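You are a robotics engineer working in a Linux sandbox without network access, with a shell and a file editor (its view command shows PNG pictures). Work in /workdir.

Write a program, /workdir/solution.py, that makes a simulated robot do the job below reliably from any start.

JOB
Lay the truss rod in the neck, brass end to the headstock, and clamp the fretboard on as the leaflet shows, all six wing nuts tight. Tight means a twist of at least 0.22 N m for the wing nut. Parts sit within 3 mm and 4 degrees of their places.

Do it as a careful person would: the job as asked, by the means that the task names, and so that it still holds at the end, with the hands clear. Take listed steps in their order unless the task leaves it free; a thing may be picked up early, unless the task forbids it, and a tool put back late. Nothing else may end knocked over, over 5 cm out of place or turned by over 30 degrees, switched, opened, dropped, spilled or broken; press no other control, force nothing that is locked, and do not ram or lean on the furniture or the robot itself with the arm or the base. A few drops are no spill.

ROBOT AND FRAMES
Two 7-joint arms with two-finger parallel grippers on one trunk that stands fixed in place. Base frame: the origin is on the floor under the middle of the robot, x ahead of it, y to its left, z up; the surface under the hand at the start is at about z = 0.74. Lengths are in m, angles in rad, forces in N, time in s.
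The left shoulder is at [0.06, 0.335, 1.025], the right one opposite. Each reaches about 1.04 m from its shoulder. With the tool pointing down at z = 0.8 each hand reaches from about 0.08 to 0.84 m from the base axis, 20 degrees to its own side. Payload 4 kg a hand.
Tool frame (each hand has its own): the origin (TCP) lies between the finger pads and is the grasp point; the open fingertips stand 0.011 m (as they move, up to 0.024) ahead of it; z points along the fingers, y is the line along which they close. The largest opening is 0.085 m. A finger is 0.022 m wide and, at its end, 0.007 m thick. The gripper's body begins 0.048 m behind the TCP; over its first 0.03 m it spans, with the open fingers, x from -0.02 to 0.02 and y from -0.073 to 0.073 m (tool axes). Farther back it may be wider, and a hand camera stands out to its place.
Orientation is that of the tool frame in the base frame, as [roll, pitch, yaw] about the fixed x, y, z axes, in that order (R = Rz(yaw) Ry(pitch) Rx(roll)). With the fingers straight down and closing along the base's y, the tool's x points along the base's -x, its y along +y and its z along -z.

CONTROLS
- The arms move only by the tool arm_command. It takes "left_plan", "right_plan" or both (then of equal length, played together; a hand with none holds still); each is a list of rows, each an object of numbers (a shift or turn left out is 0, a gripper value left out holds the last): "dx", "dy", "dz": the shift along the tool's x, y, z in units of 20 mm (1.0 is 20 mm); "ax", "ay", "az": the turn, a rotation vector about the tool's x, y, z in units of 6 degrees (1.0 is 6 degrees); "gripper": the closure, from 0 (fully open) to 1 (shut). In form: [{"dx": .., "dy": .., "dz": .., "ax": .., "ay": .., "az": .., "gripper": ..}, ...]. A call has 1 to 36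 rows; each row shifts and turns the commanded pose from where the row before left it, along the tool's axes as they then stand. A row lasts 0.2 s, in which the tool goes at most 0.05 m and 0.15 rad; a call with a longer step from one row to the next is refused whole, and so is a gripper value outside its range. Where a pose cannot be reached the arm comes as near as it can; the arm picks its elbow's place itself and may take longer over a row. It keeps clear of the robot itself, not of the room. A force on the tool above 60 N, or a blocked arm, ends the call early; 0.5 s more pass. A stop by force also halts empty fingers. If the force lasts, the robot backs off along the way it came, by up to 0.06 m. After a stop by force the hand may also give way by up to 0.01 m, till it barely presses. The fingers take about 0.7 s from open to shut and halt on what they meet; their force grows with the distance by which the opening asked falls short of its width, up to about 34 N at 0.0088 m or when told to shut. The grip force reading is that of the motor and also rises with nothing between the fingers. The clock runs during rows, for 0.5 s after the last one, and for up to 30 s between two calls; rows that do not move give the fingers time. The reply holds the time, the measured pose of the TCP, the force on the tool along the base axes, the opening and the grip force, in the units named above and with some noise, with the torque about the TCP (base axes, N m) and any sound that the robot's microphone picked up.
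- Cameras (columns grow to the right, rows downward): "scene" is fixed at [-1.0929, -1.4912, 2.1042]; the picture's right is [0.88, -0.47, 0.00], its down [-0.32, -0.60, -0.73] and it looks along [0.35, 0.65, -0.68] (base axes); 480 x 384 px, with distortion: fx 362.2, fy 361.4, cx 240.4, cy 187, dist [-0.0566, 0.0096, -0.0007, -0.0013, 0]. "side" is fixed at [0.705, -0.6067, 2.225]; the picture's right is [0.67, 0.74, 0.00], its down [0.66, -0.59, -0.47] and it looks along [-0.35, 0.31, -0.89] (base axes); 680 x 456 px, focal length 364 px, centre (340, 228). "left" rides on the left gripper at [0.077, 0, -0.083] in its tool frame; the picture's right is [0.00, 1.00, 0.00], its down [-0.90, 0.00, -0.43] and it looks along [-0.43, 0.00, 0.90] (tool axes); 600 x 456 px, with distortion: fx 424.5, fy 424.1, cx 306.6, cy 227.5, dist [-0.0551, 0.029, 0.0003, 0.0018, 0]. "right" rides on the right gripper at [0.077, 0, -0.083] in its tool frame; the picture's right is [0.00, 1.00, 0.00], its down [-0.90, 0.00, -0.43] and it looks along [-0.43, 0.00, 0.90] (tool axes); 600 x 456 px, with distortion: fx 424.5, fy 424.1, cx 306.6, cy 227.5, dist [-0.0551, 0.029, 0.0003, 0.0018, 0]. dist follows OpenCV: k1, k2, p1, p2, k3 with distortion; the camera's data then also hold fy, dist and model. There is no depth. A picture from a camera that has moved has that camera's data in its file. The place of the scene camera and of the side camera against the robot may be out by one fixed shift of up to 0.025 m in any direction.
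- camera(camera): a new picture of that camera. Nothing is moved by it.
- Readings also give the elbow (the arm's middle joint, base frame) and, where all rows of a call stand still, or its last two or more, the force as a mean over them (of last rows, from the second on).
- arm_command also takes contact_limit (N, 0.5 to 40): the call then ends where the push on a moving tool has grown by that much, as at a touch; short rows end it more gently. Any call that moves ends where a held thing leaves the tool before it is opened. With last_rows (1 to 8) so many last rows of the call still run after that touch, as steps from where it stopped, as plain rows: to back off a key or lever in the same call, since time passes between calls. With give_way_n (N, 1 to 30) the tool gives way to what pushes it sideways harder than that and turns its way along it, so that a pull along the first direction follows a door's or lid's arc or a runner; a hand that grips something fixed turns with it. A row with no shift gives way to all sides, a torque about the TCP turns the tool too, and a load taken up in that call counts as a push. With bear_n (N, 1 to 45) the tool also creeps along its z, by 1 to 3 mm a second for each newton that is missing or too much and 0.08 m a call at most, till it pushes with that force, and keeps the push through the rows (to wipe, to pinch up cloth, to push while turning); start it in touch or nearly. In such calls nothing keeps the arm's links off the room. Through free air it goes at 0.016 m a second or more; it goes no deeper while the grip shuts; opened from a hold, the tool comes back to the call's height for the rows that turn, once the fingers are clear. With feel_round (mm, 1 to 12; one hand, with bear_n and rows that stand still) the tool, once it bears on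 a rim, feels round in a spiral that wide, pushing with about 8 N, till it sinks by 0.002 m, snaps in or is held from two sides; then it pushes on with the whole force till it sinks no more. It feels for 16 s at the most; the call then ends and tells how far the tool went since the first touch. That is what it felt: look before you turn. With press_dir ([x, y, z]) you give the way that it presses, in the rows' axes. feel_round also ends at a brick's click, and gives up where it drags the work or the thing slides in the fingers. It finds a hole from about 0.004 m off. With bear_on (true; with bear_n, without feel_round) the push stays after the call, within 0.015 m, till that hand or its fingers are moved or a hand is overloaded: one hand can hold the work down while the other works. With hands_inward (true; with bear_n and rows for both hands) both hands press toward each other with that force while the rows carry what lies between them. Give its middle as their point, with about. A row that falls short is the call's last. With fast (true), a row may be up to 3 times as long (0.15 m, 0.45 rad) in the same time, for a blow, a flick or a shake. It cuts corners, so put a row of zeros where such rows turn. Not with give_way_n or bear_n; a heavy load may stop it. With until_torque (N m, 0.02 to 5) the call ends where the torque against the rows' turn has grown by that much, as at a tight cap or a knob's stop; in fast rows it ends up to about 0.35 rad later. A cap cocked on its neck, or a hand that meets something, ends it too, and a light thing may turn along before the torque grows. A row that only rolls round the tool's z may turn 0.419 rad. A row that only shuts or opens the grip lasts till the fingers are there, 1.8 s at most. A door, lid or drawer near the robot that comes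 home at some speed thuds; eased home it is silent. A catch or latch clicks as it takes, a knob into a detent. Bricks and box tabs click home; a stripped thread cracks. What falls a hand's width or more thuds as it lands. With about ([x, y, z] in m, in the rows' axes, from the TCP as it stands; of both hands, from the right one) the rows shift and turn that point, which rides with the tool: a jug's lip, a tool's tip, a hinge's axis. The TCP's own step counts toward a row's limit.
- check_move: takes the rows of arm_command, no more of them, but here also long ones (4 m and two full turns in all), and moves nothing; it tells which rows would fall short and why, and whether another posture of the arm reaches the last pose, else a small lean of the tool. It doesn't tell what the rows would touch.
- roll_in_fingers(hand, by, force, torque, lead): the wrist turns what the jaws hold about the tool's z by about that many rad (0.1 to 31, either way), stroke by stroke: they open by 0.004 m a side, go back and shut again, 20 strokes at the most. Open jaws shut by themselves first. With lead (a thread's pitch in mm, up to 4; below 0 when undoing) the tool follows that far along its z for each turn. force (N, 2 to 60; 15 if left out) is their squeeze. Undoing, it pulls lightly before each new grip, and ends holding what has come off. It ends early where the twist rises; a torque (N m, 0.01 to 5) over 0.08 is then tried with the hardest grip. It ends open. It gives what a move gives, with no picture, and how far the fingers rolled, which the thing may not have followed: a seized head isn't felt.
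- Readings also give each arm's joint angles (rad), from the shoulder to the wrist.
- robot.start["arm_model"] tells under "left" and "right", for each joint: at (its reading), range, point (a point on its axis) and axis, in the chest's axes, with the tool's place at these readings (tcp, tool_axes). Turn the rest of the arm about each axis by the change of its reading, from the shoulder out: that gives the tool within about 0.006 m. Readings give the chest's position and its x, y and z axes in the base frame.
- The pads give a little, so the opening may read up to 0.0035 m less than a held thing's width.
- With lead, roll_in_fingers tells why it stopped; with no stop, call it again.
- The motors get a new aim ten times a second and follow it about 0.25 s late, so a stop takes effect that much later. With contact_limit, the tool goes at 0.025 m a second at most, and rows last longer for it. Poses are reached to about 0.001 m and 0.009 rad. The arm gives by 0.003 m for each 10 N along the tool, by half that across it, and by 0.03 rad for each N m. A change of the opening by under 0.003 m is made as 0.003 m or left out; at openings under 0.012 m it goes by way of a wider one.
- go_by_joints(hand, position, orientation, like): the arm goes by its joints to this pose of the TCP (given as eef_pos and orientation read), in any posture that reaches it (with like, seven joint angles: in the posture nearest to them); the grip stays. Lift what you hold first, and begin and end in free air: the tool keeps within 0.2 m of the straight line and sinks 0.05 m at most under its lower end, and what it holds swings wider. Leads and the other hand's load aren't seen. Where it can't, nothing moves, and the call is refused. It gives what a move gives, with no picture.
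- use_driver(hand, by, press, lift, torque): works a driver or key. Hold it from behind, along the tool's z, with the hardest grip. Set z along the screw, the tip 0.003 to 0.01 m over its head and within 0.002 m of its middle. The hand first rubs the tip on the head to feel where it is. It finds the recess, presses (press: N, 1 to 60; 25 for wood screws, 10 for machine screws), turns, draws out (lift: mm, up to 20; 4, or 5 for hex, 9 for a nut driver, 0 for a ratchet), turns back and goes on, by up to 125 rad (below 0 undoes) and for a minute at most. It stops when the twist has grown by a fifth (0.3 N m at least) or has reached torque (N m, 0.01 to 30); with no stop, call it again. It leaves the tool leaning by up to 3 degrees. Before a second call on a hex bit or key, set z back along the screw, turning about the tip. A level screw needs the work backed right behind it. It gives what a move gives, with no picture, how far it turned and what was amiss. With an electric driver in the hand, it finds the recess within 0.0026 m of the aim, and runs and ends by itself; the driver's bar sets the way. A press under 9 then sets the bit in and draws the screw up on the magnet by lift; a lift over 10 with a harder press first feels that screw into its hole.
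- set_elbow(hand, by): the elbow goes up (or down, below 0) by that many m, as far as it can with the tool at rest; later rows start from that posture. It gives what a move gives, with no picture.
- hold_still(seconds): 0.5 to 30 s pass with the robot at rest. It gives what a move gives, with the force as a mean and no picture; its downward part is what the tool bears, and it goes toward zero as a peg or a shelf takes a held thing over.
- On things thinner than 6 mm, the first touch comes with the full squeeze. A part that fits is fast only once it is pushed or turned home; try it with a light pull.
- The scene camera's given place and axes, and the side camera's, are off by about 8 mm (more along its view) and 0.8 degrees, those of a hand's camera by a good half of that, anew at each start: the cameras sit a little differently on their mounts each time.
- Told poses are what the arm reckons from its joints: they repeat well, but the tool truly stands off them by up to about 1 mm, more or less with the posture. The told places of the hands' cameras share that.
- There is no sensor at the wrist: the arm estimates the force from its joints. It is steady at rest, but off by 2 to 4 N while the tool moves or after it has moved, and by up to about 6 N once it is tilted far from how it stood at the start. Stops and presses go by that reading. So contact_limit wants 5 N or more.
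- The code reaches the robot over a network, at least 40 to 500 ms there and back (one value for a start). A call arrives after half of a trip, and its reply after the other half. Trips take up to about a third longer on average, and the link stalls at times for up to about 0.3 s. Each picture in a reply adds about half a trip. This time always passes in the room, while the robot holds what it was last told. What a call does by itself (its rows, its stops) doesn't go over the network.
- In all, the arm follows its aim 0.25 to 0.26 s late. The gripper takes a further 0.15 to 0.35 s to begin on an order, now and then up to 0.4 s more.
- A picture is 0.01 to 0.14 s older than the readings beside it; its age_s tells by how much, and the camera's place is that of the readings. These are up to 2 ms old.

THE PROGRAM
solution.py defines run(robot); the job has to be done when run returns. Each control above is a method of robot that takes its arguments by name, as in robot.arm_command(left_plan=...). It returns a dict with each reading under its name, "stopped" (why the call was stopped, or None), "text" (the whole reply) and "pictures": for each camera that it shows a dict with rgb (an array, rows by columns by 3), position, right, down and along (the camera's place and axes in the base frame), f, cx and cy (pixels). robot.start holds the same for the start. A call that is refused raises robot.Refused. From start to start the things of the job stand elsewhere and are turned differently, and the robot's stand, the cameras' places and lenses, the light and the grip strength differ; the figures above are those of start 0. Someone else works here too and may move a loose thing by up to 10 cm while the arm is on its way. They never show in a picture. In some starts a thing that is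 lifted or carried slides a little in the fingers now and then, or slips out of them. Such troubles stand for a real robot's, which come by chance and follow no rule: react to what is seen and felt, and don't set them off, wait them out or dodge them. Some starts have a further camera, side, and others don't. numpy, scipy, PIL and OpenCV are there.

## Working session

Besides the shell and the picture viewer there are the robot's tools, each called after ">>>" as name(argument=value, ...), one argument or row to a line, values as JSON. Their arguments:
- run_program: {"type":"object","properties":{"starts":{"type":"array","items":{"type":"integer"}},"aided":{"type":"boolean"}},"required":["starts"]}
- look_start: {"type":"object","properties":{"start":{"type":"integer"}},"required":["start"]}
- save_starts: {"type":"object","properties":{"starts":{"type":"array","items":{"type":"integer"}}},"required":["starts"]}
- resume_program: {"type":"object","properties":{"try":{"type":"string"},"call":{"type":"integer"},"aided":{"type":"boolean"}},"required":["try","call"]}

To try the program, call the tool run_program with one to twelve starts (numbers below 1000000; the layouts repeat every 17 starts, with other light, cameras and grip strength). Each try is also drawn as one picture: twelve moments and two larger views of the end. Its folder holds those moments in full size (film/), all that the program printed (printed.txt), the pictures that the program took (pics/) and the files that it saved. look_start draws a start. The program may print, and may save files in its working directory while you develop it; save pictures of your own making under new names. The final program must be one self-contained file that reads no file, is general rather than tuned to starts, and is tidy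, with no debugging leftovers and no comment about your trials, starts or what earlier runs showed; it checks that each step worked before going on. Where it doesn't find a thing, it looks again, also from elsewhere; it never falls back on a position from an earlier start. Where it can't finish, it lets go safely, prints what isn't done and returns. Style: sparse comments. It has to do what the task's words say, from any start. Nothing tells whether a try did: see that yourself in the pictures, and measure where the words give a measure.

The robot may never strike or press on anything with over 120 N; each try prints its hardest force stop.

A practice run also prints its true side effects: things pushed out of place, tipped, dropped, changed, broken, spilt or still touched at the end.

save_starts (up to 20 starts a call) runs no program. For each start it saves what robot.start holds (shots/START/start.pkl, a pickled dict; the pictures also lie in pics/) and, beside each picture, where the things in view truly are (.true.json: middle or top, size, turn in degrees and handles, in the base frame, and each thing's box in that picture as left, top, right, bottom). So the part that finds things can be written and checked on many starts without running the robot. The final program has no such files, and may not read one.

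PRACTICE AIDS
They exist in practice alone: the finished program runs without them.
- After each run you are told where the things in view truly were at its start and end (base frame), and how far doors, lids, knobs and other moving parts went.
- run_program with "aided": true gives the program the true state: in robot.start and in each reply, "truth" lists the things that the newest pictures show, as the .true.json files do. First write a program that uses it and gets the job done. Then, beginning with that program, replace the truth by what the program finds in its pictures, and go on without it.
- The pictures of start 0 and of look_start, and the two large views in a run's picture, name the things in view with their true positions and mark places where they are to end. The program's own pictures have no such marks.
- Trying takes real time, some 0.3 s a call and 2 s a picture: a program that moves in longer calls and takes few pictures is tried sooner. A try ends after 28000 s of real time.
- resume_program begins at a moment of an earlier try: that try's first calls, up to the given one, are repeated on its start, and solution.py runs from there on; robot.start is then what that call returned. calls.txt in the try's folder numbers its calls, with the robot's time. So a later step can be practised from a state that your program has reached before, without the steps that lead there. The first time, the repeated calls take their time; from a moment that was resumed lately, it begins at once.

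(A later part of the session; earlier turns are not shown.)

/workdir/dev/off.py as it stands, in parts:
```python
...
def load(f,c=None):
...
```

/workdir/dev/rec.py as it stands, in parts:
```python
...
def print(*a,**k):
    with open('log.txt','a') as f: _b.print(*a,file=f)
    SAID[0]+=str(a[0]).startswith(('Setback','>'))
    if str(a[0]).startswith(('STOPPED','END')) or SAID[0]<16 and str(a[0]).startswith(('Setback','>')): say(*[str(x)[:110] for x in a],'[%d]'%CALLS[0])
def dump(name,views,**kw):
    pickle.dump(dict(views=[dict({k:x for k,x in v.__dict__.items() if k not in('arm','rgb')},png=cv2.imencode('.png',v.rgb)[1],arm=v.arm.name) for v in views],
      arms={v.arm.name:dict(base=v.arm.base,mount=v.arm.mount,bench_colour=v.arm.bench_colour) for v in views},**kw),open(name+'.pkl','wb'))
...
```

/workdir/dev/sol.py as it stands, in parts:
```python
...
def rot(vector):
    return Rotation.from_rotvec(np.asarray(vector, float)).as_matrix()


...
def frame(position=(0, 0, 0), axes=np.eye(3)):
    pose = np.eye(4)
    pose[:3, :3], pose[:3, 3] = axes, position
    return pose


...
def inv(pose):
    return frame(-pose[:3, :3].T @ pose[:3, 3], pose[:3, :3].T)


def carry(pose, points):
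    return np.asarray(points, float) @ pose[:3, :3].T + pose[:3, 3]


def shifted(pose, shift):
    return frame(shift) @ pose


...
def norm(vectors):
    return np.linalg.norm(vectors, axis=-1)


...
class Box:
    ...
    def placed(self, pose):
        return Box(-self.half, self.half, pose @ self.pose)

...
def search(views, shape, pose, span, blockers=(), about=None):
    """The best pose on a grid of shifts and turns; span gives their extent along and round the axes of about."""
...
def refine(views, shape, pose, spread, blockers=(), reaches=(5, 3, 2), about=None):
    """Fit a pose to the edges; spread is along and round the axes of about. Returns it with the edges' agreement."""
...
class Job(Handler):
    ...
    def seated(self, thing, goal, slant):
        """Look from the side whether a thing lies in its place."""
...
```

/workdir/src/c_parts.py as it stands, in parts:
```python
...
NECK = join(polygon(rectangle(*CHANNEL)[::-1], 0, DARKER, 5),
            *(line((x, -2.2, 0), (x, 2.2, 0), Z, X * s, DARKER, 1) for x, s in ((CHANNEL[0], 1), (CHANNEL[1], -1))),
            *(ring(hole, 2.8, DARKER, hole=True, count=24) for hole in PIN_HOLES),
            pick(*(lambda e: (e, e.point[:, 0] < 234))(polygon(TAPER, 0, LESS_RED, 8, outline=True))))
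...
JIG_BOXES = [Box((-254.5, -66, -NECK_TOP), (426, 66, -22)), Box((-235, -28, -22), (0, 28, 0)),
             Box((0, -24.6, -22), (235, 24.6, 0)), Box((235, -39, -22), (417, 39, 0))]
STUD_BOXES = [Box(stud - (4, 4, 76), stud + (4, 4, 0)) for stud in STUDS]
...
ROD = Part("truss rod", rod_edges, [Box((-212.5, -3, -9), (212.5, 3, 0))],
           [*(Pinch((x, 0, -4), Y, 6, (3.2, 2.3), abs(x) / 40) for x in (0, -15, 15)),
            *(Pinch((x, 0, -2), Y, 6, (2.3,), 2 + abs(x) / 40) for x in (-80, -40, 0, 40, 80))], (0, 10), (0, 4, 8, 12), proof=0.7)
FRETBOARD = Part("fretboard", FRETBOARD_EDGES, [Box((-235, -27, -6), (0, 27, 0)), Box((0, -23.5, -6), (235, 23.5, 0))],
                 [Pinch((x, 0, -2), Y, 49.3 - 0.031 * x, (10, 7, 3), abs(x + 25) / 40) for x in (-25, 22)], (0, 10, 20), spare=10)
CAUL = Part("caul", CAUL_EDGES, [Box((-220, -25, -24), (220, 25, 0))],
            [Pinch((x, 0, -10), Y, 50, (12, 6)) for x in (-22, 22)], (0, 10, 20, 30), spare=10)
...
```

```bash
cd /workdir && cat src/g_handle.py
```

```text
# ---------------------------------------------------------------- taking and setting down

Grip = namedtuple("Grip", "cost pinch pose in_hand opening")
Plan = namedtuple("Plan", "cost arm grip hover goal")
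HOVER = 45.0


def lined_up(in_hand, pinch):
    """How a thing lies in the hand once the jaws have centred it and turned it into line."""
    axis = in_hand[:3, :3] @ pinch.axis
    axes = swing(axis, Y * np.sign(axis[1])) @ in_hand[:3, :3]
    return frame(carry(in_hand, pinch.point) * (1, 0, 1) - axes @ pinch.point, axes)


def grips(thing, pinches, level):
    """Ways to take a thing. With a skew or a roll the jaws turn it into line as they close."""
    part = thing.part
    for pinch in pinches:
        point, axis = carry(thing.pose, pinch.point), thing.pose[:3, :3] @ pinch.axis
        lying = point[2] - level < pinch.depths[0] + 3 if part is NUT else abs(thing.pose[2, 2]) < 0.8
        if abs(axis[2]) > pinch.slope or pinch.grazes and not lying:
            continue
        bite, lift = (1.5, 2.5) if pinch.grazes and part is PIN else (2.2, 0)
        for flip, lean, roll in itertools.product((1, -1), part.leans, part.rolls):
            y = flip * unit(axis * (1, 1, 0))
            axes = rot(np.cross(y, Z) * roll) @ rot(y * lean) @ np.c_[np.cross(Z, y), y, -Z]
            for (rank, depth), skew, shift in itertools.product(enumerate(pinch.depths), both_ways(pinch.skews), pinch.shifts):
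                # The more the fingers lean and the less deep they go, the nearer to their lower corner they hold.
                spare = max(depth - bite / np.cos(lean), 0) / max(abs(axes[2, 0]), 1e-6)
                inset = 0 if pinch.grazes and part is NUT else min(11 * (1 - abs(lean) / (65 * DEG)), spare)
                pad = np.array([np.copysign(11 - inset, -axes[2, 0]), 0, fingertip(pinch.width)])
                place = point - axes @ pad - Z * (depth - abs(axes[2, 0]) * inset) + np.cross(Z, y) * shift
                touches = (point + np.outer((1, -1), axis) * pinch.width / 2 - place) @ axes
                if max(np.abs(touches[:, 0]).max() - 11, touches[:, 2].max() - pad[2]) > 0.2 - bite:
                    continue
                place = place + Z * lift
                turned = frame(point, rot(Z * skew)) @ frame(place - point, axes)
                cost = pinch.cost + 0.4 * rank + abs(lean) + 3 * abs(skew) + 4 * abs(roll) + 2 * abs(axis[2]) + abs(shift) / 8
                opening = (pinch.width + 22 * abs(np.sin(skew))) / np.cos(skew) + part.spare
                yield Grip(cost, pinch, turned, lined_up(inv(frame(place, axes)) @ thing.pose, pinch), min(opening, OPEN))


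def rough_pinches(nut):
    """Wherever level jaws would close on a nut from two opposite sides, however it lies."""
    cloud = carry(nut.pose, NUT_POINTS)
    floor, pinches = cloud[:, 2].min(), []
    cloud = cloud[cloud[:, 2] > floor + 3]
    for yaw in range(0, 180, 12):
        axis = rot(Z * yaw * DEG) @ X
        along = cloud @ axis
        pairs = itertools.product(cloud[along < along.min() + 1], cloud[along > along.max() - 1])
        a, b = min(pairs, key=lambda pair: norm(np.cross(pair[1] - pair[0], axis)) - 2 * min(pair[0][2], pair[1][2], floor + 8))
        askew, point = norm(np.cross(b - a, axis)), np.r_[(a + b)[:2] / 2, min(a[2], b[2])]
        depths = {min(depth, point[2] - floor - 1.3) for depth in (7, 4.5, 3)}
        if askew < 14 and max(depths) > 3.2:
            pinches.append(Pinch(carry(inv(nut.pose), point), axis @ nut.pose[:3, :3], np.ptp(along),
                                 sorted(depths, reverse=True), 0.3 + askew / 15, play=np.ptp(along) - 8,
                                 shifts=(0, -7, 7) if askew < 5 else (0,)))
    return pinches


def tilt_of(pose):
    return angle_between(pose[:3, 2], Z)


class Handler(Cell):
    def __init__(self, robot):
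        super().__init__(robot)
        self.board_shift, self.missed = np.zeros(3), []

    def misses(self, pose):
        """How often a grip like this one has failed."""
        return sum(np.abs((pose - other) * (20, 20, 20, 1)).max() < 7 for other in self.missed)

    def plan(self, thing, goals, pinches=None, arms=None, lean=63 * DEG, start=None):
        """The easiest grip that takes a thing from where it lies, or from start, to one of the goals."""
        others, thing = self.boxes([thing]), thing if start is None else Thing(thing.part, start)
        around, with_it = Obstacles(others), Obstacles(others + thing.boxes)
        options = [(grip.cost + arm.strain(grip.pose) + 2 * self.misses(grip.pose), arm, grip)
                   for grip in grips(thing, pinches or thing.part.pinches, self.level)
                   if any(angle_between(goal[:3, :3] @ grip.in_hand[2, :3], -Z) < lean for goal in goals[:2])
                   for arm in arms or self.arms if arm.reaches(grip.pose)]
        plans = []
        for cost, arm, grip in sorted(options, key=lambda option: option[0]):
            if len(plans) > 10 or plans and cost > min(plan.cost for plan in plans):
                break
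            wide, shut = hand_clouds(round(grip.opening)), hand_clouds(round(grip.pinch.width))
            if around.gap(shut, grip.pose, 1) < 0.9 or with_it.gap(wide, grip.pose, 1) < 0.9:
                continue
            ways = [way for way in (-grip.pose[:3, 2] * HOVER, Z * HOVER) if arm.reaches(shifted(grip.pose, way), 0.6)
                    and all(with_it.gap(wide, shifted(grip.pose, way * k / 8), 2) > min(0.9 * k, 1.9) for k in range(1, 9))]
            ends = [(arm.strain(tool) + lean_of(tool) + 0.1 * norm(goal[:3, 3] - goals[0][:3, 3]) / 100, tool, goal)
                    for goal in goals for tool in [goal @ inv(grip.in_hand)]
                    if ways and lean_of(tool) < lean and arm.reaches(tool) and arm.reaches(shifted(tool, Z * HOVER))]
            for more, tool, goal in sorted(ends, key=lambda end: end[0])[:12]:
                if around.gap(hand_clouds(round(grip.pinch.width + 7)), tool, 1) > 0.9:
                    tight = sum(6 - around.gap(wide, shifted(pose, Z * 5), 6) for pose in (grip.pose, tool))
                    plans.append(Plan(cost + more + 0.15 * tight, arm, grip, shifted(grip.pose, ways[0]), goal))
                    break
        return min(plans, key=lambda plan: plan.cost, default=None)

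    def cover(self, *things):
        """What may hide some of these things."""
        return [box.grown(-1.5) for box in self.boxes(things)[1:]]

    def floors(self, thing):
        """The heights on which a small thing may rest."""
        margin = PIN_RANGE if thing.part is PIN else 15
        tops = [box.corners()[:, 2].max() for box in self.boxes([thing]) if above(box.grown(margin), thing.middle)]
        return np.unique(np.round([top for top in tops if top < self.level + 95], 1))

    def fit_small(self, views, thing, near):
        if thing.part is NUT:
            return fit_nut(views, Thing(NUT, near).middle, self.floors(thing), self.leaflet)
        return fit_pin(views, near, self.floors(thing), self.other_brass(), self.cover(*self.loose(PIN)))

    def locate(self, thing):
        """Look at a thing from near by. Returns whether it is there."""
        part, point, cover = thing.part, thing.middle, self.cover(thing)
        arm, distance, skip = self.nearest(point), 400 if part.long else 180, [thing, *self.loose(BOARD)]
        views = self.inspect(arm, point, distance, (0, 0.6) if thing.vague or part is NUT else (0.55, 0.55) if part is PIN else (0.1,), skip)
        if not views:
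            return False
        if part in (NUT, PIN):
            pose, share = self.fit_small(views, thing, thing.pose)
            if 0 < share < 0.65:
                views = self.inspect(arm, Thing(part, pose).middle, distance, (0.5,), skip, seen=views)
                pose, share = self.fit_small(views, thing, pose)
        else:
            pose, share = fit_flat(views, part, thing.pose, 6, 6, 2 * DEG, cover)
            if share < max(part.proof + 0.1, 0.65):
                views = self.inspect(arm, point, distance, (0.7,), skip, seen=views)
                pose, share = best(fit_askew(views, part, way, cover) for way in either_way(thing.pose))
        twins = [other for other in self.loose(part) if other is not thing
                 and norm(other.middle - Thing(part, pose).middle) < (6 if not other.vague else PIN_RANGE if part is PIN else 22)]
        if share < part.proof - 0.05 or part is not PIN and not all(other.vague for other in twins):
            return False
        thing.pose, thing.vague = pose, False
        self.things = [other for other in self.things if other not in twins]
        return True

    def find(self, thing):
        if not self.locate(thing):
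            raise Trouble(f"the {thing.part.name} is not where it was")

    def take(self, thing, plan):
        arm, grip, part = plan.arm, plan.grip, thing.part
        self.clear_for(arm)
        self.missed.append(grip.pose)
        self.travel(arm, plan.hover, opening=grip.opening)
        views, cover, middle = [arm.look()], self.cover(thing), frame(thing.middle)
        starts = thing.pose, search(views, part.edges, thing.pose, (4, 4, 0, 0, 0, 0), cover, middle)
        pose, share = best((refine(views, part.edges, start, (1, 1, 0.3, 0, 0, 0.02), cover, (6, 3, 2), middle) for start in starts), 0.15)
        if share < 0.35:
            raise Trouble(f"the {part.name} has moved")
        target, thing.pose = pose @ inv(thing.pose) @ grip.pose, pose
        near = shifted(target, (plan.hover - grip.pose)[:3, 3] * 0.2)
        if arm.play(arm.route([near], step=15) + arm.line(near, target, step=4), contact_limit=14):
            arm.move(plan.hover)
            raise Trouble(f"the fingers met something on their way to the {part.name}")
        if grip.pinch.grazes:
            arm.feel(-Z * 6, step=0.5)
        arm.jaws(0)
        if not grip.pinch.width - grip.pinch.play < arm.opening < grip.pinch.width + 4:
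            width = arm.opening
            arm.jaws(grip.opening)
            arm.move(plan.hover)
            raise Trouble(f"the jaws closed to {width:.0f} mm on the {part.name}")
        self.missed.pop()
        thing.taken = True
        arm.load, arm.in_hand = thing, lined_up(inv(arm.tool) @ target @ grip.in_hand, grip.pinch)
        arm.origin = arm.tool @ arm.in_hand
        arm.move(shifted(arm.aim, Z * HOVER), step=15)

    def fit_load(self, arm, views):
        """A load may have slid or tipped between the pads, or not have come quite into line with them."""
        thing, part = arm.load, arm.load.part
        hidden = arm.boxes[:2] + [box.placed(self.jig) for box in STUD_BOXES]
        pads, turn = arm.tool @ frame(Z * (fingertip(arm.opening) - 4)), min(14 / norm(part.cloud).max(), 0.4)
        starts = thing.pose, search(views, part.edges, thing.pose, (9, 0, 9, 0, turn, 0), hidden, pads)
        spread = 2, 0.3, 2, 0.003, turn / 2, 0.004
        in_line = best((refine(views, part.edges, start, spread, hidden, about=pads) for start in starts), 0.05)
        if part is not BAR:
            return in_line
        level = frame(pads[:3, 3], thing.pose[:3, :3])
        start = search(views, part.edges, thing.pose, (4, 2, 0, 0, 0, 0.1), hidden, level)
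        return best([in_line, refine(views, part.edges, start, (2, 1, 2, 0.03, 0.1, 0.05), hidden, about=level)], 0.12)

    def measure(self, arm, closely=False):
        """Find how a load lies in the hand. The other hand looks as well if it is long or has slid. Returns how far it has."""
        thing, part, other = arm.load, arm.load.part, self.arms[arm is self.left]
        views = [arm.look()]
        if part.long:
            end = carry(thing.pose, X * 190 * np.sign(-arm.side * thing.pose[1, 0]))
            views += self.inspect(other, end, 170, (0.75, 0), [thing])
        else:
            pose, share = self.fit_load(arm, views)
            if share > 0.45 and part.apart(pose, thing.pose) < 2.2 and not closely:
                return 0
            views += self.inspect(other, thing.middle, 200, (0.9,), [thing], arm.tool[:3, 0])
        pose, share = self.fit_load(arm, views)
        if share < 0.35:
            raise Trouble(f"the {part.name} is not seen in the hand")
        slid = part.apart(pose, thing.pose)
        thing.pose, arm.in_hand = pose, inv(arm.tool) @ pose
        return slid

    def lower(self, arm, goal, entry):
        """Lower a load over pins or into a hole that it meets at the height entry. Returns whether it went down."""
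        part, tool = arm.load.part, goal @ inv(arm.in_hand)
        floor = carry(goal, part.cloud)[:, 2].min() + entry * (part is PIN)
        short = max(0, floor + 1 - carry(tool, hand_clouds(round(arm.opening))[0])[:, 2].min())
        arm.move(shifted(tool, Z * (entry + 3)), step=5)
        if part.long:
            arm.square_up(shifted(tool, Z * (entry + 3)))
        arm.slide([-Z * 2, -Z * 4, *(rot(Z * 1.25 * k) @ X * 0.9 - Z * (4 + 0.25 * k) for k in range(10)), -Z * 6.5])
        arm.feel(-Z * max(entry - 2.5 - short, 1), 8)
        for width in (2, 4):
            if arm.tool[2, 3] - tool[2, 3] > short + 0.25 * entry:
                arm.feel_round(width)
        if arm.tool[2, 3] - tool[2, 3] > short + 0.25 * entry:
            return False
        # A long part that rests on one pin tips in the fingers with hardly any force.
        return not part.long or part.apart(self.fit_load(arm, [arm.look()])[0], goal) < entry - 2

    def let_go(self, arm):
        arm.jaws(min(arm.opening + 9, OPEN))
        arm.load = None
        arm.move(shifted(arm.aim, Z * HOVER), step=20)

    def set_down(self, arm, goal):
        tool = goal @ inv(arm.in_hand)
        self.travel(arm, shifted(tool, Z * 30))
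        if arm.load.part is PIN and abs(goal[2, 2]) > 0.9:
            self.lower(arm, goal, 11)
        else:
            arm.move(shifted(tool, Z * 12), step=12)
            arm.feel(-Z * 16)
        self.let_go(arm)

    def resting(self, thing, lie=np.eye(4), count=3):
        """Poses of a thing, lying that way, at the clearest places on the bench between the robot and the jig."""
        around = Obstacles(self.boxes([thing])[1:])
        spots = np.array([(self.jig[0, 3] - x, y, self.level) for x in range(120, 221, 20) for y in range(-300, 301, 25)])
        gaps = around.distances(spots + Z * 5).min(0)
        cost = np.abs(spots[:, 1]) / 150 + np.abs(spots[:, 0] - 390) / 150 + 3 * np.maximum(1 - gaps / 90, 0)
        chosen = []
        for spot in spots[np.argsort(cost)]:
            if all(norm(spot - other) > 70 for other in chosen):
                chosen.append(spot)
        lie = shifted(lie, Z * (1.5 - carry(lie, thing.part.cloud)[:, 2].min()))
        poses = [flat(*spot, yaw * DEG) @ lie for spot in chosen[:count] for yaw in range(0, 360, 30)]
        return [pose for pose in poses if around.gap([thing.part.cloud], pose) > 6]

    def plan_aside(self, thing):
        """Plan to set a thing down in front of the jig. A nut is stood up, or laid so that this can be done next."""
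        if thing.part is PIN:
            return self.plan(thing, self.resting(thing, PIN_LYING))
        upright = self.resting(thing)
        plan = self.plan(thing, upright)
        if plan or thing.part is not NUT:
            return plan
        lying = self.resting(thing, frame(Y * 10, rot(X * np.pi / 2)), 2)
        rolled = flat(0, 0, 0, 20 * DEG)
        later = [(plan.cost, k) for k, pose in enumerate(lying)
                 for plan in [self.plan(thing, upright, BY_TIPS[1:], start=shifted(pose, -Z * 1.5) @ rolled)] if plan]
        turned = frame(Z * 10, rot(Z * np.pi)) @ frame(-Z * 10)
        # One that stands on its wings is set down aslant, so that it comes to lie.
        as_it_is = frame(axes=thing.pose[:3, :3] @ rot(X * 30 * DEG * (tilt_of(thing.pose) > 160 * DEG)))
        choices = [[lying[k], lying[k] @ turned] for _, k in sorted(later)[:4]] + [self.resting(thing, as_it_is)]
        pinches = NUT.pinches + rough_pinches(thing)
        return next(filter(None, (self.plan(thing, goals, pinches) for goals in choices)), None)

    def riders(self, thing):
        """A thing and what stands on it."""
        return [other for other in self.things if other is thing or thing.part is BOARD and above(thing.boxes[0], other.middle)]

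    def push_ways(self, thing, lengths, sake=None):
        """Shifts that would bring a thing to a clearer and nearer place, or give another one room, the best first."""
        others, cloud = self.boxes(self.riders(thing)), [carry(thing.pose, thing.part.cloud) + Z * 2]
        around, walls = Obstacles(others), Obstacles(thing.boxes if sake else others[1:])
        room = min(around.gap(cloud, frame()), 0)

        def worth(way):
            place = sake.middle - way if sake else thing.middle + way
            return min(walls.distances(place[None]).min(), 70) - max(place[0] - 740, 0) / 2

        ways = [rot(Z * yaw * DEG) @ X * far for yaw in range(0, 360, 15) for far in lengths]
        ways = [way for way in ways if all(around.gap(cloud, frame(way * k / 4)) > room - k for k in range(1, 5))]
        return sorted((way for way in ways if worth(way) > worth(0 * X) + (12 if sake else 3)), key=worth, reverse=True)

    def plan_push(self, thing):
        """The poses between which shut fingers push a small thing clear, or None."""
        others, middle, hand = self.boxes([thing]), thing.middle, hand_clouds(0)
        around, with_it, fingers = Obstacles(others), Obstacles(others + thing.boxes), Obstacles(finger_boxes(0)[:4])
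        arm, cloud, stances = self.nearest(middle), carry(thing.pose, thing.part.cloud), []
        for lean, aside in [(0, 0), *itertools.product((20, 35, 50), (0, -30, 30, -50, 50))]:
            for twist in range(-120, 121, 30):
                axes = hand_axes(arm.bearing(middle) + twist * DEG, lean * DEG, arm.bearing(middle) + aside * DEG)
                tips = hand[0] @ axes.T
                if arm.reaches(frame(middle - axes[:, 2] * fingertip(0), axes), 0.5):
                    stances.append((axes, tips[tips[:, 2] < tips[:, 2].min() + 10]))
        ways = self.push_ways(thing, (20, 45)) + self.push_ways(thing, (80,))
        for beside, way, (axes, tips), rise in itertools.product((0, -7, 7, -13, 13), ways, stances, (2, 7, 11)):
            along = unit(way)
            behind = np.max((middle - cloud) @ along) + np.max((tips - tips.mean(0)) @ along)
            place = np.r_[(middle - tips.mean(0))[:2], cloud[:, 2].min() + rise - tips[:, 2].min()]
            start = frame(place + np.cross(Z, along) * beside - along * (behind + 4), axes)
            end = shifted(start, way + along * 9)
            swept = (carry(inv(start), cloud - along * far) for far in (10, 16, 22))
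            if (min(fingers.distances(points).min() for points in swept) < -2.4
                    and all(with_it.gap(hand, shifted(start, Z * HOVER * k / 6), 2) > 1.2 for k in range(7))
                    and all(arm.reaches(shifted(pose, Z * z)) for pose in (start, end) for z in (0, HOVER))
                    and all(around.gap(hand, pose, 2) > 1.2 for pose in [*arm.line(start, end, 8), shifted(end, Z * 20)])):
                return start, end
        return None

    def push_clear(self, thing):
        """Returns whether there was a way to push a small thing out of a tight spot."""
        arm, poses = self.nearest(thing.middle), self.plan_push(thing)
        if poses:
            start, end = poses
            self.clear_for(arm)
            self.travel(arm, shifted(start, Z * HOVER), opening=0)
            if not arm.play(arm.route([start], step=5), contact_limit=8):
                arm.play(arm.route([end], step=4), contact_limit=8)
            arm.move(shifted(arm.aim, unit((start - end)[:3, 3]) * 3), shifted(arm.aim, Z * HOVER), step=15)
            thing.pose, thing.vague = shifted(thing.pose, (end - start)[:3, 3] * 0.7), True
        return bool(poses)

    def drag(self, thing, sake=None):
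        """Returns whether there was a way to drag a flat thing a little aside, with shut fingers bearing on it."""
        arm, hand, around = self.nearest(thing.middle), hand_clouds(0), Obstacles(self.boxes([thing]))
        with_it, stays = Obstacles(self.boxes()), thing.part is BOARD
        ways = [way for way in self.push_ways(thing, (20,), sake) if norm(self.board_shift + way) * stays < 42]
        for way, x, yaw in itertools.product(ways, (0, -28, 28), range(0, 360, 30)):
            start = frame(carry(thing.pose, X * x) + Z * fingertip(0), hand_axes(yaw * DEG))
            poses = [shifted(start, way * k / 4 + Z * z) for k in range(5) for z in (0, HOVER)]
            if with_it.gap(hand, shifted(start, Z * 5)) > 3 and all(arm.reaches(pose) and around.gap(hand, pose) > 2 for pose in poses):
                self.clear_for(arm)
                self.travel(arm, shifted(start, Z * HOVER), opening=0)
                arm.move(shifted(start, Z * 8), step=12)
                arm.feel(-Z * 14)
                arm.slide([way * k / 8 for k in range(1, 9)], bear_n=8)
                arm.move(shifted(arm.aim, Z * HOVER), step=15)
                self.board_shift = self.board_shift + way * stays
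                for other in self.riders(thing):
                    other.pose = shifted(other.pose, way * 0.9)
                self.locate(thing)
                return True
        return False

    def neighbours(self, thing, within):
        """The loose things near a thing, the nearest first."""
        cloud = carry(thing.pose, thing.part.cloud)
        gaps = {other: Obstacles(other.boxes).distances(cloud).min() for other in self.things
                if other.part is not PIN and not other.fitted and thing not in self.riders(other)}
        return sorted((other for other in gaps if gaps[other] < within), key=gaps.get)

    def make_room(self, thing):
        """Returns whether a thing that is hemmed in, or a neighbour of it, could be moved."""
        near = self.neighbours(thing, 25)
        if any(self.set_aside(other, other is not thing) for other in [thing, *near] if other is thing or other.part in (NUT, BAR)):
            return True
        if thing.part not in (NUT, PIN):
            return self.drag(thing)
        return any(self.drag(other, thing) for other in self.neighbours(thing, 18) if other.part in (BOARD, CAUL)) or self.push_clear(thing)

    def prepare(self, thing, make_plan):
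        """Make a plan to take a thing. If there is none, it is set down in a better place, or its neighbours are."""
        for _ in range(7):
            self.find(thing)
            for other in self.neighbours(thing, 25):
                if other.vague and other in self.things and not self.locate(other):
                    self.things.remove(other)
            on_top = [other for other in self.neighbours(thing, 2) if other.middle[2] > thing.middle[2] + 8 and thing.part is not PIN]
            plan = None if on_top else make_plan()
            if plan:
                return plan
            if not (any(self.set_aside(other, True) for other in on_top if other.part is not BOARD) or self.make_room(thing)):
                break
        raise Trouble(f"the {thing.part.name} can't be taken where it lies")

    def set_aside(self, thing, look):
        if look:
            self.find(thing)
        plan = self.plan_aside(thing)
        if plan:
            self.take(thing, plan)
            self.set_down(plan.arm, plan.goal)
        return bool(plan)

    def unload(self, arm):
        """Put back what a hand holds, and take the hand up and away from it."""
        if arm.load:
            arm.jaws(0)
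        if arm.load and arm.opening > 2 and arm.feel(Z * 20, 15, 2) > 10:
            self.set_down(arm, arm.origin)
        elif arm.tool[2, 3] < self.level + 180:
            self.let_go(arm)
        arm.load = None
```

```bash
cd /workdir && cat dev/t69.py dev/off.py dev/rec.py dev/go.py dev/build.py dev/ed.py; ls runs | tail -40
```

```text
from off import *
import re,glob
runs=sys.argv[1:]
for run in [r for p in runs for r in sorted(glob.glob('runs/'+p))]:
    try: log=open(run+'/log.txt').read()
    except: continue
    for call,ok,sh,off in re.findall(r'\[(\d+)\] seated truss rod (\w+) share (\S+) off (\S+)',log)[:2]:
        try: c,vs,d=load(run+'/v%04d.pkl'%int(call))
        except Exception as e: continue
        jig=d['jig']; goal=jig@frame(X*np.mean(CHANNEL[:2])); v=vs[0]
        p,s=refine(vs,NECK,jig,(2,2,3,.002,.01,.003),[b.placed(jig) for b in STUD_BOXES])
        s0=agreement(traces(vs,NECK,jig,2),jig)
        print(run[5:],call,ok,sh,off,'neck share %.2f (%.2f)'%(s,s0),((inv(jig)@p)[:3,3]).round(1),'cam',carry(inv(jig),v.camera[:3,3]).round(),'yaw %.0f'%(heading(v.tool)/DEG))
import sys,pickle,glob,json,time; sys.path.insert(0,'/workdir/dev')
from sol import *
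import sol
np.set_printoptions(precision=2,suppress=True,linewidth=200)
class FakeRobot:
    def __init__(s): s.start=pickle.load(open('/workdir/shots/0/start.pkl','rb'))
def load(f,c=None):
    d=pickle.load(open(f,'rb'))
    if c is None:
        c=Cell(FakeRobot())
        for n,a in d['arms'].items(): getattr(c,n).__dict__.update(a)
    vs=[]
    for v in d['views']:
        w=View.__new__(View); w.__dict__.update(v); w.rgb=cv2.imdecode(v['png'],1); w.arm=getattr(c,v['arm']); vs.append(w)
    return c,vs,d
def draw(view,items,scale=1,crop=None):
    """items: (shape,pose[,colour])"""
    im=cv2.resize(view.rgb[...,::-1].copy(),None,fx=scale,fy=scale,interpolation=cv2.INTER_CUBIC)
    for it in items:
        for t in traces([view],it[0],it[1],2):
            for uv,a in zip(t.uv,t.agreement(it[1])):
                p=(uv+.5)*scale-.5
                cv2.circle(im,(int(p[0]*16),int(p[1]*16)),12,(0,255,0) if a>.5 else (255,0,255),-1,cv2.LINE_AA,4)
    if crop is not None:
        p,h=crop; u,v=np.int32(view.project(np.array([p]))[0]*scale); h=int(h*scale)
        im=cv2.copyMakeBorder(im,h,h,h,h,0); u=int(np.clip(u,0,600*scale)); v=int(np.clip(v,0,456*scale)); im=im[v:v+2*h,u:u+2*h]
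    return im
def sheet(ims,out,cols):
    h=max(i.shape[0] for i in ims); w=max(i.shape[1] for i in ims)
    M=np.zeros(((len(ims)+cols-1)//cols*h,min(cols,len(ims))*w,3),np.uint8)
    for k,i in enumerate(ims):
        r,c=divmod(k,cols); M[r*h:r*h+i.shape[0],c*w:c*w+i.shape[1]]=i
    cv2.imwrite('/workdir/view/'+out,M)
def groups(views,shape,pose,key,reach=4):
    G={}
    for t in traces(views,shape,pose,reach):
        m=t.misses(pose); P=carry(pose,t.points); 
        e=t.edges; out=np.where((((t.view.camera[:3,3]-P)@pose[:3,:3]*e.face).sum(1)>0)[:,None],e.beyond,e.face)
        g=((t.view.project(carry(pose,t.points+out*.1))-t.uv)*t.across).sum(1)*10
        for k in range(len(m)):
            if t.weight[k]>.5 and g[k]>.5*424/norm(P[k]-t.view.camera[:3,3]): G.setdefault(key(pick(e,k)),[]).append(-m[k]/g[k])
    return {k:(round(float(np.median(v)),2),len(v)) for k,v in sorted(G.items(),key=str) if len(v)>2}
def ortho(view,pose,x0,x1,y0,y1,s,grid=10):
    xs,ys=np.meshgrid(np.arange(x0,x1,1/s),np.arange(y1,y0,-1/s)); P=carry(pose,np.c_[xs.ravel(),ys.ravel(),0*xs.ravel()])
    uv=view.project(P).reshape(*xs.shape,2).astype(np.float32)
    im=cv2.remap(view.rgb,uv[...,0],uv[...,1],cv2.INTER_CUBIC)[...,::-1].copy()
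    for x in range(-(-x0//grid)*grid,x1,grid):
        for y in range(-(-y0//grid)*grid,y1,grid): cv2.circle(im,(int((x-x0)*s),int((y1-y)*s)),2 if x==0 or y==0 else 1,(0,0,255),-1)
    return im
import pickle,base64,time as _time
np.set_printoptions(precision=2,suppress=True,linewidth=200)
import builtins as _b
say=_b.print; SAID=[0]
def print(*a,**k):
    with open('log.txt','a') as f: _b.print(*a,file=f)
    SAID[0]+=str(a[0]).startswith(('Setback','>'))
    if str(a[0]).startswith(('STOPPED','END')) or SAID[0]<16 and str(a[0]).startswith(('Setback','>')): say(*[str(x)[:110] for x in a],'[%d]'%CALLS[0])
def dump(name,views,**kw):
    pickle.dump(dict(views=[dict({k:x for k,x in v.__dict__.items() if k not in('arm','rgb')},png=cv2.imencode('.png',v.rgb)[1],arm=v.arm.name) for v in views],
      arms={v.arm.name:dict(base=v.arm.base,mount=v.arm.mount,bench_colour=v.arm.bench_colour) for v in views},**kw),open(name+'.pkl','wb'))
CHECK_COUNTS=1; CALLS=[0]; CELL=[None]; PICS=[]
_call,_look,_init=Cell.call,Arm.look,Cell.__init__
def _count(self,control,**a):
    CALLS[0]+=1; r=_call(self,control,**a)
    if r and not (('until_torque' in a or a.get('contact_limit',99)<10) and ('as much as was asked' in str(r) or 'amount asked' in str(r))): print('   [%d] stopped: %s'%(CALLS[0],str(r)[:130]))
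    text=self.readings['text']
    if control=='check_move':
        CALLS[0]+=CHECK_COUNTS-1
        if 'short' in text: print('   [%d] vetoed: %s'%(CALLS[0],text[:5]+text[text.find('('):][:100]))
    elif 'sound' in text or 'thud' in text or 'crack' in text: print('>  SOUND',[l[:100] for l in text.split('\n') if 'sound' in l or 'thud' in l or 'crack' in l])
    return r
def _seen(self):
    CALLS[0]+=1; v=_look(self); v.call=CALLS[0]
    dump('v%04d'%CALLS[0],[v],jig=self.cell.jig,things=[(t.part.name,t.pose,t.fitted) for t in self.cell.things],loads={a.name:(a.load.part.name,a.in_hand,a.tool,a.opening) for a in self.cell.arms if a.load})
    return v
Cell.call,Arm.look=_count,_seen
PARTS={p.name:p for p in globals().values() if isinstance(p,Part)} if False else None
def _parts(): return {p.name:p for p in list(globals().values()) if isinstance(p,Part)}
def _enc(x):
    if isinstance(x,Box): return ('#box',x.half,x.pose)
    if isinstance(x,Thing): return ('#thing',dict(x.__dict__,part=x.part.name))
    if isinstance(x,list): return [_enc(y) for y in x]
    return x
def _dec(x):
    if isinstance(x,list): return [_dec(y) for y in x]
    if isinstance(x,tuple) and len(x) and isinstance(x[0],str):
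        if x[0]=='#box': return Box(-x[1],x[1],x[2])
        if x[0]=='#thing':
            t=Thing(_parts()[x[1]['part']],None); t.__dict__.update(dict(x[1],part=t.part)); return t
    return x
def checkpoint(c,name):
    c.call('hold_still',seconds=0.5)
    d=dict(cell={k:_enc(v) for k,v in c.__dict__.items() if k not in('robot','readings','left','right','arms','report','surveys','offered','tried')},calls=CALLS[0],
      arms={a.name:dict({k:v for k,v in a.__dict__.items() if k not in('cell','load')},load=c.things.index(a.load) if a.load else None) for a in c.arms})
    pickle.dump(d,open('ck_%s.pkl'%name,'wb'))
def restore(cls,robot):
    d=pickle.loads(base64.b64decode(STATE)); c=cls.__new__(cls); c.robot=robot; c.readings=dict(robot.start); c.report=''
    c.__dict__.update({k:_dec(v) for k,v in d['cell'].items()}); CALLS[0]=d['calls']
    for n,a in d['arms'].items():
        arm=Arm.__new__(Arm); arm.moves=3; arm.asked=None; arm.__dict__.update(a); arm.cell=c; arm.load=None if a['load'] is None else c.things[a['load']]; setattr(c,n,arm)
    if len(c.leaflet)==2:
        base=c.leaflet[1].pose@inv(frame((0,-147.5,50))); c.leaflet=[b.placed(base) for b in LEAFLET_BOXES]; c.fixtures[2:4]=c.leaflet
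    c.tried=[]; c.missed=[]; c.board_shift=np.zeros(3); c.offered=None; c.surveys=itertools.cycle(SURVEYS[::-1])
    c.arms=(c.left,c.right); return c
def truth(c,word):
    return [(np.round(np.array(t['centre'])*1000).tolist(),t['yaw'],t['tilt'],t['foot_top_z']) for t in c.readings.get('truth',[]) if word in t['name']]
def desc(p): return '%s yaw %.1f tilt %.1f'%(p[:3,3],heading(p)/DEG,tilt_of(p)/DEG)
_take=Handler.take
def _take2(self,thing,plan):
    g=plan.grip; tg=plan.goal@inv(g.in_hand)
    print('  [%d] take %s %s %s: width %.0f%s open %.0f lean %.0f twist %.1f stretch %.0f cost %.1f -> goal tilt %.0f lean %.0f twist %.1f'%(CALLS[0],thing.part.name,desc(thing.pose),plan.arm.name,g.pinch.width,'' if any(g.pinch is q for q in thing.part.pinches) else ' ROUGH',g.opening,lean_of(g.pose)/DEG,plan.arm.twist(g.pose),plan.arm.stretch(g.pose),plan.cost,tilt_of(plan.goal)/DEG,lean_of(tg)/DEG,plan.arm.twist(tg)),flush=True)
    _take(self,thing,plan); print('     got width %.1f'%plan.arm.opening)
Handler.take=_take2
Arm.force=property(lambda s:s.reading('ft_force'))
VERBOSE=globals().get('VERBOSE',0)
_play=Arm.play
def _play2(self,poses,opening=None,**o):
    r=_play(self,poses,opening,**o)
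    if r=='the arm fell short' or VERBOSE>0:
        print('   [%d] %s rows %d %s -> %s lean %.0f miss %s joints %s F %s'%(CALLS[0],self.name,len(poses),o,self.tool[:3,3],lean_of(self.tool)/DEG,difference(self.tool,poses[-1])*[1,1,1,57,57,57],self.reading('joint angles'),self.force))
    return r
Arm.play=_play2
_attempt=Job.attempt
def _attempt2(self,step,*a,**k):
    name=getattr(step,'func',step).__name__; self.step_no=getattr(self,'step_no',-1)
    if name not in('tighten','set_up') or self.step_no==14: checkpoint(self,'%02d'%self.step_no)
    print('## step',self.step_no,name,'call',CALLS[0],'t=%.0f'%self.readings['t'],flush=True)
    def step2():
        try: step()
        except ValueError:
            import traceback; print(traceback.format_exc()); raise
    r=_attempt(self,step2,*a,**k); self.step_no+=1; return r
Job.attempt=_attempt2
def wrap_method(cls,name,after,before=lambda *a,**k:None):
    f=getattr(cls,name)
    @functools.wraps(f)
    def g(self,*a,**k):
        b=before(self,*a,**k); r=f(self,*a,**k); after(self,b,r,*a,**k); return r
    setattr(cls,name,g)
LASTFIT=[None]
def _keep(name):
    f=globals()[name]
    def g(*a,**k):
        LASTFIT[0]=f(*a,**k); return LASTFIT[0]
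    globals()[name]=g
for _n in('refine','fit_nut','fit_askew','fit_pin'): _keep(_n)
_D=[1,1,1,57,57,57]
wrap_method(Arm,'feel_round',lambda s,b,r,*a,**k:print('   [%d] felt round: moved %s'%(CALLS[0],s.tool[:3,3]-b)),lambda s,*a,**k:s.tool[:3,3])
wrap_method(Cell,'unwind',lambda s,b,r,arm:print('   [%d] unwound %s %s -> %s at %s'%(CALLS[0],arm.name,b,arm.reading('joint angles'),arm.tool[:3,3].round())),lambda s,arm:arm.reading('joint angles'))
wrap_method(Cell,'take_stock',lambda s,b,r,v:print('   [%d] stock'%CALLS[0],' '.join('%s(%.0f,%.0f,%.0f)'%(t.part.name.split()[-1][:4],*t.middle) for t in s.things if not t.fitted)))
wrap_method(Handler,'locate',lambda s,b,r,t:(not r or LASTFIT[0][1]<.7 or norm(t.middle-b)>8) and print('   [%d] locate %s %s share %.2f at %s moved %.1f'%(CALLS[0],t.part.name,r,LASTFIT[0][1],t.middle.round(),norm(t.middle-b))),lambda s,t:t.middle)
wrap_method(Handler,'fit_load',lambda s,b,r,arm,v:print('   [%d] in hand, %d views: share %.2f slid %.1f %s'%(CALLS[0],len(v),r[1],arm.load.part.apart(r[0],arm.load.pose),(difference(inv(arm.tool)@r[0],arm.in_hand)*_D).round(1))))
wrap_method(Handler,'lower',lambda s,b,r,arm,goal,e:print('   [%d] lowered %s: off %s F %s'%(CALLS[0],r,(arm.load.pose-goal)[:3,3].round(1),arm.force)))
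wrap_method(Job,'seated',lambda s,b,r,t,goal,sl:print('   [%d] seated %s %s share %.2f off %.1f %s'%(CALLS[0],t.part.name,r,LASTFIT[0][1],t.part.apart(LASTFIT[0][0],goal),(difference(LASTFIT[0][0],goal)*_D).round(1))))
wrap_method(Job,'stroke',lambda s,b,r,nut,pace:(r or pace<.3) and print('   [%d] stroke: tight %s turned %.2f T %.2f opening %.1f height %.1f'%(CALLS[0],r,(b-nut.pose[2,3])/PITCH*6.28,s.nearest(nut.middle).reading('ft_torque')[2],s.nearest(nut.middle).opening,nut.pose[2,3]-s.jig[2,3]-BAR_TOP)),lambda s,nut,pace:nut.pose[2,3])
wrap_method(Handler,'push_clear',lambda s,b,r,t:print('> push %s %s from %s to %s'%(t.part.name,r,b.round(),t.middle.round())),lambda s,t:t.middle)
wrap_method(Handler,'drag',lambda s,b,r,t,k=None:print('> drag %s %s from %s to %s'%(t.part.name,r,b.round(),t.middle.round())),lambda s,t,k=None:t.middle)
wrap_method(Job,'review',lambda s,b,r,n:print('> review nut: kept %s %s share %.2f'%(n in s.things,desc(n.pose),LASTFIT[0][1])))

wrap_method(Arm,'feel',lambda s,b,r,way,*a,**k:k.get('step')==0.5 and print('     grazed after %.1f F %s'%(r,s.force)))
LAST=globals().get('LAST',99)
def run(robot):
    import traceback
    try:
        job=restore(Job,robot) if STATE else Job(robot)
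        steps=list(job.steps())[getattr(job,'step_no',-1)+1:LAST+1]
        while steps and job.attempt(steps[0][1]): steps.pop(0)
        job.withdraw()
        print('END t=%.0f calls %d'%(job.readings['t'],CALLS[0]), 'NOT DONE %d'%len(steps) if steps else 'done')
    except Exception as e:
        print(traceback.format_exc()); print('STOPPED crash',repr(e))
import glob,sys,base64,pickle
s=''.join(open(f).read() for f in sorted(glob.glob('/workdir/src/*.py')))
open('/workdir/dev/sol.py','w').write(s)
if len(sys.argv)>1:
    if sys.argv[1]!='final':
        s+='\n\nSTATE=None\n'
        for a in sys.argv[1:]:
            if a.endswith('.pkl'):
                b=open(a,'rb').read(); s+='STATE=%r\n'%base64.b64encode(b); print('resume at call',pickle.loads(b)['calls'])
            elif '=' in a: s+=a+'\n'
            else: s+=open('/workdir/dev/'+a).read()
    open('/workdir/solution.py','w').write(s)
def sub(p,*pairs):
    s=open(p).read()
    for a,b in zip(pairs[::2],pairs[1::2]):
        assert s.count(a)==1,(p,a,s.count(a)); s=s.replace(a,b)
    open(p,'w').write(s)
def cut(p,a,b,new):
    s=open(p).read(); i=s.index(a); j=len(s) if b is None else s.index(b,i); open(p,'w').write(s[:i]+new+s[j:])
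055_start6
056_start3
057_start0
057_start1
057_start11
057_start2
057_start4
057_start5
057_start8
057_start9
058_start0
058_start1
058_start2
058_start4
058_start5
058_start8
059_start0
059_start1
059_start12
059_start2
059_start4
059_start5
059_start8
059_start9
060_start0
060_start10
060_start12
060_start13
060_start3
060_start5
060_start6
060_start7
061_start11
061_start14
061_start15
061_start16
061_start3
061_start5
061_start6
061_start8
```

```bash
cd /workdir && cat > dev/t75.py <<'E'
import re,glob,collections,numpy as np
S=collections.defaultdict(list)
for run in sorted(glob.glob('runs/0[3-6]*')):
    try: log=open(run+'/log.txt').read()
    except: continue
    for call,name,ok,sh,off,vec in re.findall(r'\[(\d+)\] seated ([a-z ]+) (True|False) share (\S+) off (\S+) \[(.*?)\]',log):
        S[name].append((run[5:],int(call),ok=='True',float(sh),float(off),[float(x) for x in vec.split()]))
for n,L in S.items():
    T=[l for l in L if l[2]]
    print(n,len(L),'true',len(T),'share pct',np.percentile([l[3] for l in T],[0,2,10,50]).round(2),'off pct',np.percentile([l[4] for l in T],[50,90,98,100]).round(1))
    V=np.array([l[5] for l in T]); print('   min',V.min(0),'max',V.max(0))
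    for l in L:
        if not l[2] and n!='pin': print('     ',l)
import pickle; pickle.dump(dict(S),open('data/seated.pkl','wb'))
E
python3 dev/t75.py
```

```text
fretboard 56 true 55 share pct [0.78 0.92 0.95 0.97] off pct [1.2 1.7 2.  2.3]
   min [-0.7 -1.6 -0.5 -0.3  0.  -0.2] max [1.2 0.5 1.1 0.2 0.  0.1]
      ('054_start10', 155, False, 0.57, 6.9, [-0.5, -0.0, -6.7, 0.0, 0.0, 0.1])
caul 53 true 52 share pct [0.95 0.97 0.97 0.98] off pct [1.9 2.8 3.  3.6]
   min [-1.2 -1.9 -2.2 -0.6 -0.  -0.2] max [ 1.1  1.6  0.3  0.3 -0.   0.1]
      ('054_start6', 177, False, 0.19, 2.7, [-0.3, -0.5, 1.1, -0.4, -0.0, -0.0])
clamp bar 151 true 151 share pct [0.5  0.65 0.77 1.  ] off pct [1.1 1.8 2.4 2.7]
   min [-1.5 -1.2 -2.3  0.  -0.8 -0.2] max [1.4 1.2 2.3 0.  0.2 0.2]
truss rod 99 true 95 share pct [0.73 0.75 0.77 0.77] off pct [0.8 1.6 2.  2.6]
   min [-0.6 -0.5 -2.  -0.2  0.  -0.1] max [0.6 0.8 0.9 0.2 0.  0.1]
      ('043_start25', 97, False, 0.61, 9.0, [-0.3, -1.0, 4.8, -1.1, 0.0, -0.1])
      ('043_start25', 100, False, 0.31, 6.1, [-0.6, -0.7, 2.9, -0.8, 0.0, -0.1])
      ('061_start15', 91, False, 0.31, 4.7, [0.1, 0.3, 3.7, 0.3, -0.0, 0.0])
      ('061_start15', 94, False, 0.57, 5.2, [0.1, 0.5, 4.3, 0.2, -0.0, 0.0])
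pin 228 true 163 share pct [0.5  0.51 0.75 0.98] off pct [0.5 1.  1.4 1.5]
   min [-0.5 -0.7 -1.3 -0.1 -0.1 -0. ] max [ 0.5  0.7  1.4  0.2  0.1 -0. ]
```

```bash
cd /workdir && cat > dev/t76.py <<'E'
from off import *
S=pickle.load(open('data/seated.pkl','rb'))
def old(views,part,goal,jig):
    hidden=[b.placed(jig) for b in STUD_BOXES]+[b.placed(shifted(jig,-Z*3.5)) for b in JIG_BOXES]
    pose,share=refine(views,part.edges,goal,(1,.5,3,.002,.01,.003),hidden)
    off=carry(pose,part.cloud)-carry(goal,part.cloud)
    return share>(0.7 if part is FRETBOARD else 0.4) and norm(off[:,:2]).max()<3 and -5<off[:,2].min() and off[:,2].max()<3,share,norm(off[:,:2]).max(),off[:,2].min(),off[:,2].max()
def new(views,part,goal,jig):
    studs=[b.placed(jig) for b in STUD_BOXES]
    hidden=studs+[b.placed(shifted(jig,-Z*3.5)) for b in JIG_BOXES]
    exp=goal; s0=0
    if part.long:
        marks,place=(NECK,jig) if part is ROD else (part.edges,goal)
        found=search(views,marks,place,(6,2,0,0,0,0),studs,jig)
        found,s0=refine(views,marks,found,(2,1,0,0,0,.002),studs,(3,2))
        exp=found@inv(place)@goal
    pose,share=refine(views,part.edges,exp,(1,.5,3,.002,.01,.003),hidden)
    off=carry(pose,part.cloud)-carry(exp,part.cloud)
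    return share>(0.7 if part is FRETBOARD else 0.4) and norm(off[:,:2]).max()<3 and -5<off[:,2].min() and off[:,2].max()<3,share,norm(off[:,:2]).max(),off[:,2].min(),off[:,2].max(),s0,*(exp-goal)[:2,3]
for part in (ROD,FRETBOARD,CAUL):
    R=[];F=[]
    for run,call,ok,sh,o,vec in S[part.name]:
        try: c,vs,d=load('runs/%s/v%04d.pkl'%(run,call))
        except Exception as e: continue
        jig=d['jig']
        goal=min((p for n,p,f in d['things'] if n==part.name),key=lambda p:norm(p[:3,3]-jig[:3,3]))
        r=new(vs,part,goal,jig)
        if not ok or not r[0]: print(part.name,run,call,ok,np.array(r))
        else:
            R.append(r)
            # pretend failures: goal lower or lower at one end
            h={ROD:9,FRETBOARD:19.5,CAUL:13.5}[part]
            F.append([[f(vs,part,g,jig)[0] for g in (shifted(goal,-Z*h),goal@frame(-Z*h/2,rot(Y*h/430)),goal@frame(-Z*h/2,rot(-Y*h/430)))] for f in (old,new)])
    R=np.array(R); print(part.name,len(R),'min',R.min(0),'max',R.max(0)); print('  false accept old/new',np.mean(F,0).tolist())
E
time python3 dev/t76.py
```

```text
truss rod 043_start25 97 False [0.   0.61 1.38 0.45 9.36 0.73 0.19 0.16]
truss rod 043_start25 100 False [0.   0.65 1.61 0.61 9.11 0.73 0.43 0.02]
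truss rod 061_start15 91 False [1.   0.77 0.22 0.63 0.66 0.67 2.13 3.66]
truss rod 061_start15 94 False [1.   0.77 0.29 0.9  1.08 0.88 1.38 4.46]
truss rod 95 min [ 1.    0.58  0.09 -0.89 -0.46  0.66 -1.54 -0.86] max [1.   1.   0.9  0.59 1.09 1.   1.16 1.16]
  false accept old/new [[0.0, 0.9473684210526315, 0.9052631578947369], [0.0, 0.9263157894736842, 0.968421052631579]]
fretboard 054_start10 155 False [ 0.    0.53  0.5  -3.28 -1.52  0.34 -1.58 -2.27]
fretboard 55 min [ 1.    0.78  0.08 -0.76 -0.02  0.78 -1.04 -1.72] max [1.   0.99 0.64 0.63 1.22 0.99 1.97 0.44]
  false accept old/new [[0.0, 0.0, 0.0], [0.0, 0.0, 0.01818181818181818]]
caul 054_start6 177 False [ 0.    0.32  1.5   2.13  2.61  0.24 -1.4  -5.8 ]
caul 52 min [ 1.    0.95  0.05 -2.28 -1.14  0.55 -2.07 -2.57] max [1.   1.   1.18 0.08 0.43 1.   1.61 2.35]
  false accept old/new [[0.0, 0.0, 0.0], [0.23076923076923078, 0.6346153846153846, 0.21153846153846154]]
real	0m26.213s
user	0m26.177s
sys	0m0.160s
```

```bash
cd /workdir && sed -i 's/(0.7 if part is FRETBOARD else 0.4)/(0.7 if part in (FRETBOARD,CAUL) else 0.4)/; s/for part in (ROD,FRETBOARD,CAUL)/for part in (FRETBOARD,CAUL)/' dev/t76.py && python3 dev/t76.py; grep -n "seated" runs/054_start10/log.txt runs/054_start6/log.txt
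```

```text
fretboard 054_start10 155 False [ 0.    0.53  0.5  -3.28 -1.52  0.34 -1.58 -2.27]
fretboard 55 min [ 1.    0.78  0.08 -0.76 -0.02  0.78 -1.04 -1.72] max [1.   0.99 0.64 0.63 1.22 0.99 1.97 0.44]
  false accept old/new [[0.0, 0.0, 0.0], [0.0, 0.0, 0.01818181818181818]]
caul 054_start6 177 False [ 0.    0.32  1.5   2.13  2.61  0.24 -1.4  -5.8 ]
caul 52 min [ 1.    0.95  0.05 -2.28 -1.14  0.55 -2.07 -2.57] max [1.   1.   1.18 0.08 0.43 1.   1.61 2.35]
  false accept old/new [[0.0, 0.0, 0.0], [0.0, 0.0, 0.0]]
runs/054_start10/log.txt:8:   [85] seated truss rod True share 0.77 off 0.4 [ 0.   0.2 -0.1  0.1  0.   0. ]
runs/054_start10/log.txt:15:   [111] seated pin True share 0.87 off 0.6 [ 0.1 -0.2 -0.5  0.  -0.   0. ]
runs/054_start10/log.txt:21:   [137] seated pin True share 0.50 off 0.4 [-0.2  0.3 -0.1 -0.  -0.  -0. ]
runs/054_start10/log.txt:28:   [155] seated fretboard False share 0.57 off 6.9 [-0.5 -0.  -6.7  0.   0.   0.1]
runs/054_start6/log.txt:8:   [85] seated truss rod True share 1.00 off 1.2 [ 0.  -0.2 -0.8 -0.1 -0.   0. ]
runs/054_start6/log.txt:14:   [111] seated pin True share 1.00 off 0.7 [-0.   0.  -0.6  0.1  0.   0. ]
runs/054_start6/log.txt:20:   [137] seated pin True share 0.98 off 0.5 [ 0.2 -0.3 -0.2 -0.  -0.  -0. ]
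runs/054_start6/log.txt:26:   [155] seated fretboard True share 0.78 off 1.4 [ 0.7 -0.9  0.2 -0.1 -0.   0. ]
runs/054_start6/log.txt:32:   [177] seated caul False share 0.19 off 2.7 [-0.3 -0.5  1.1 -0.4 -0.  -0. ]
```

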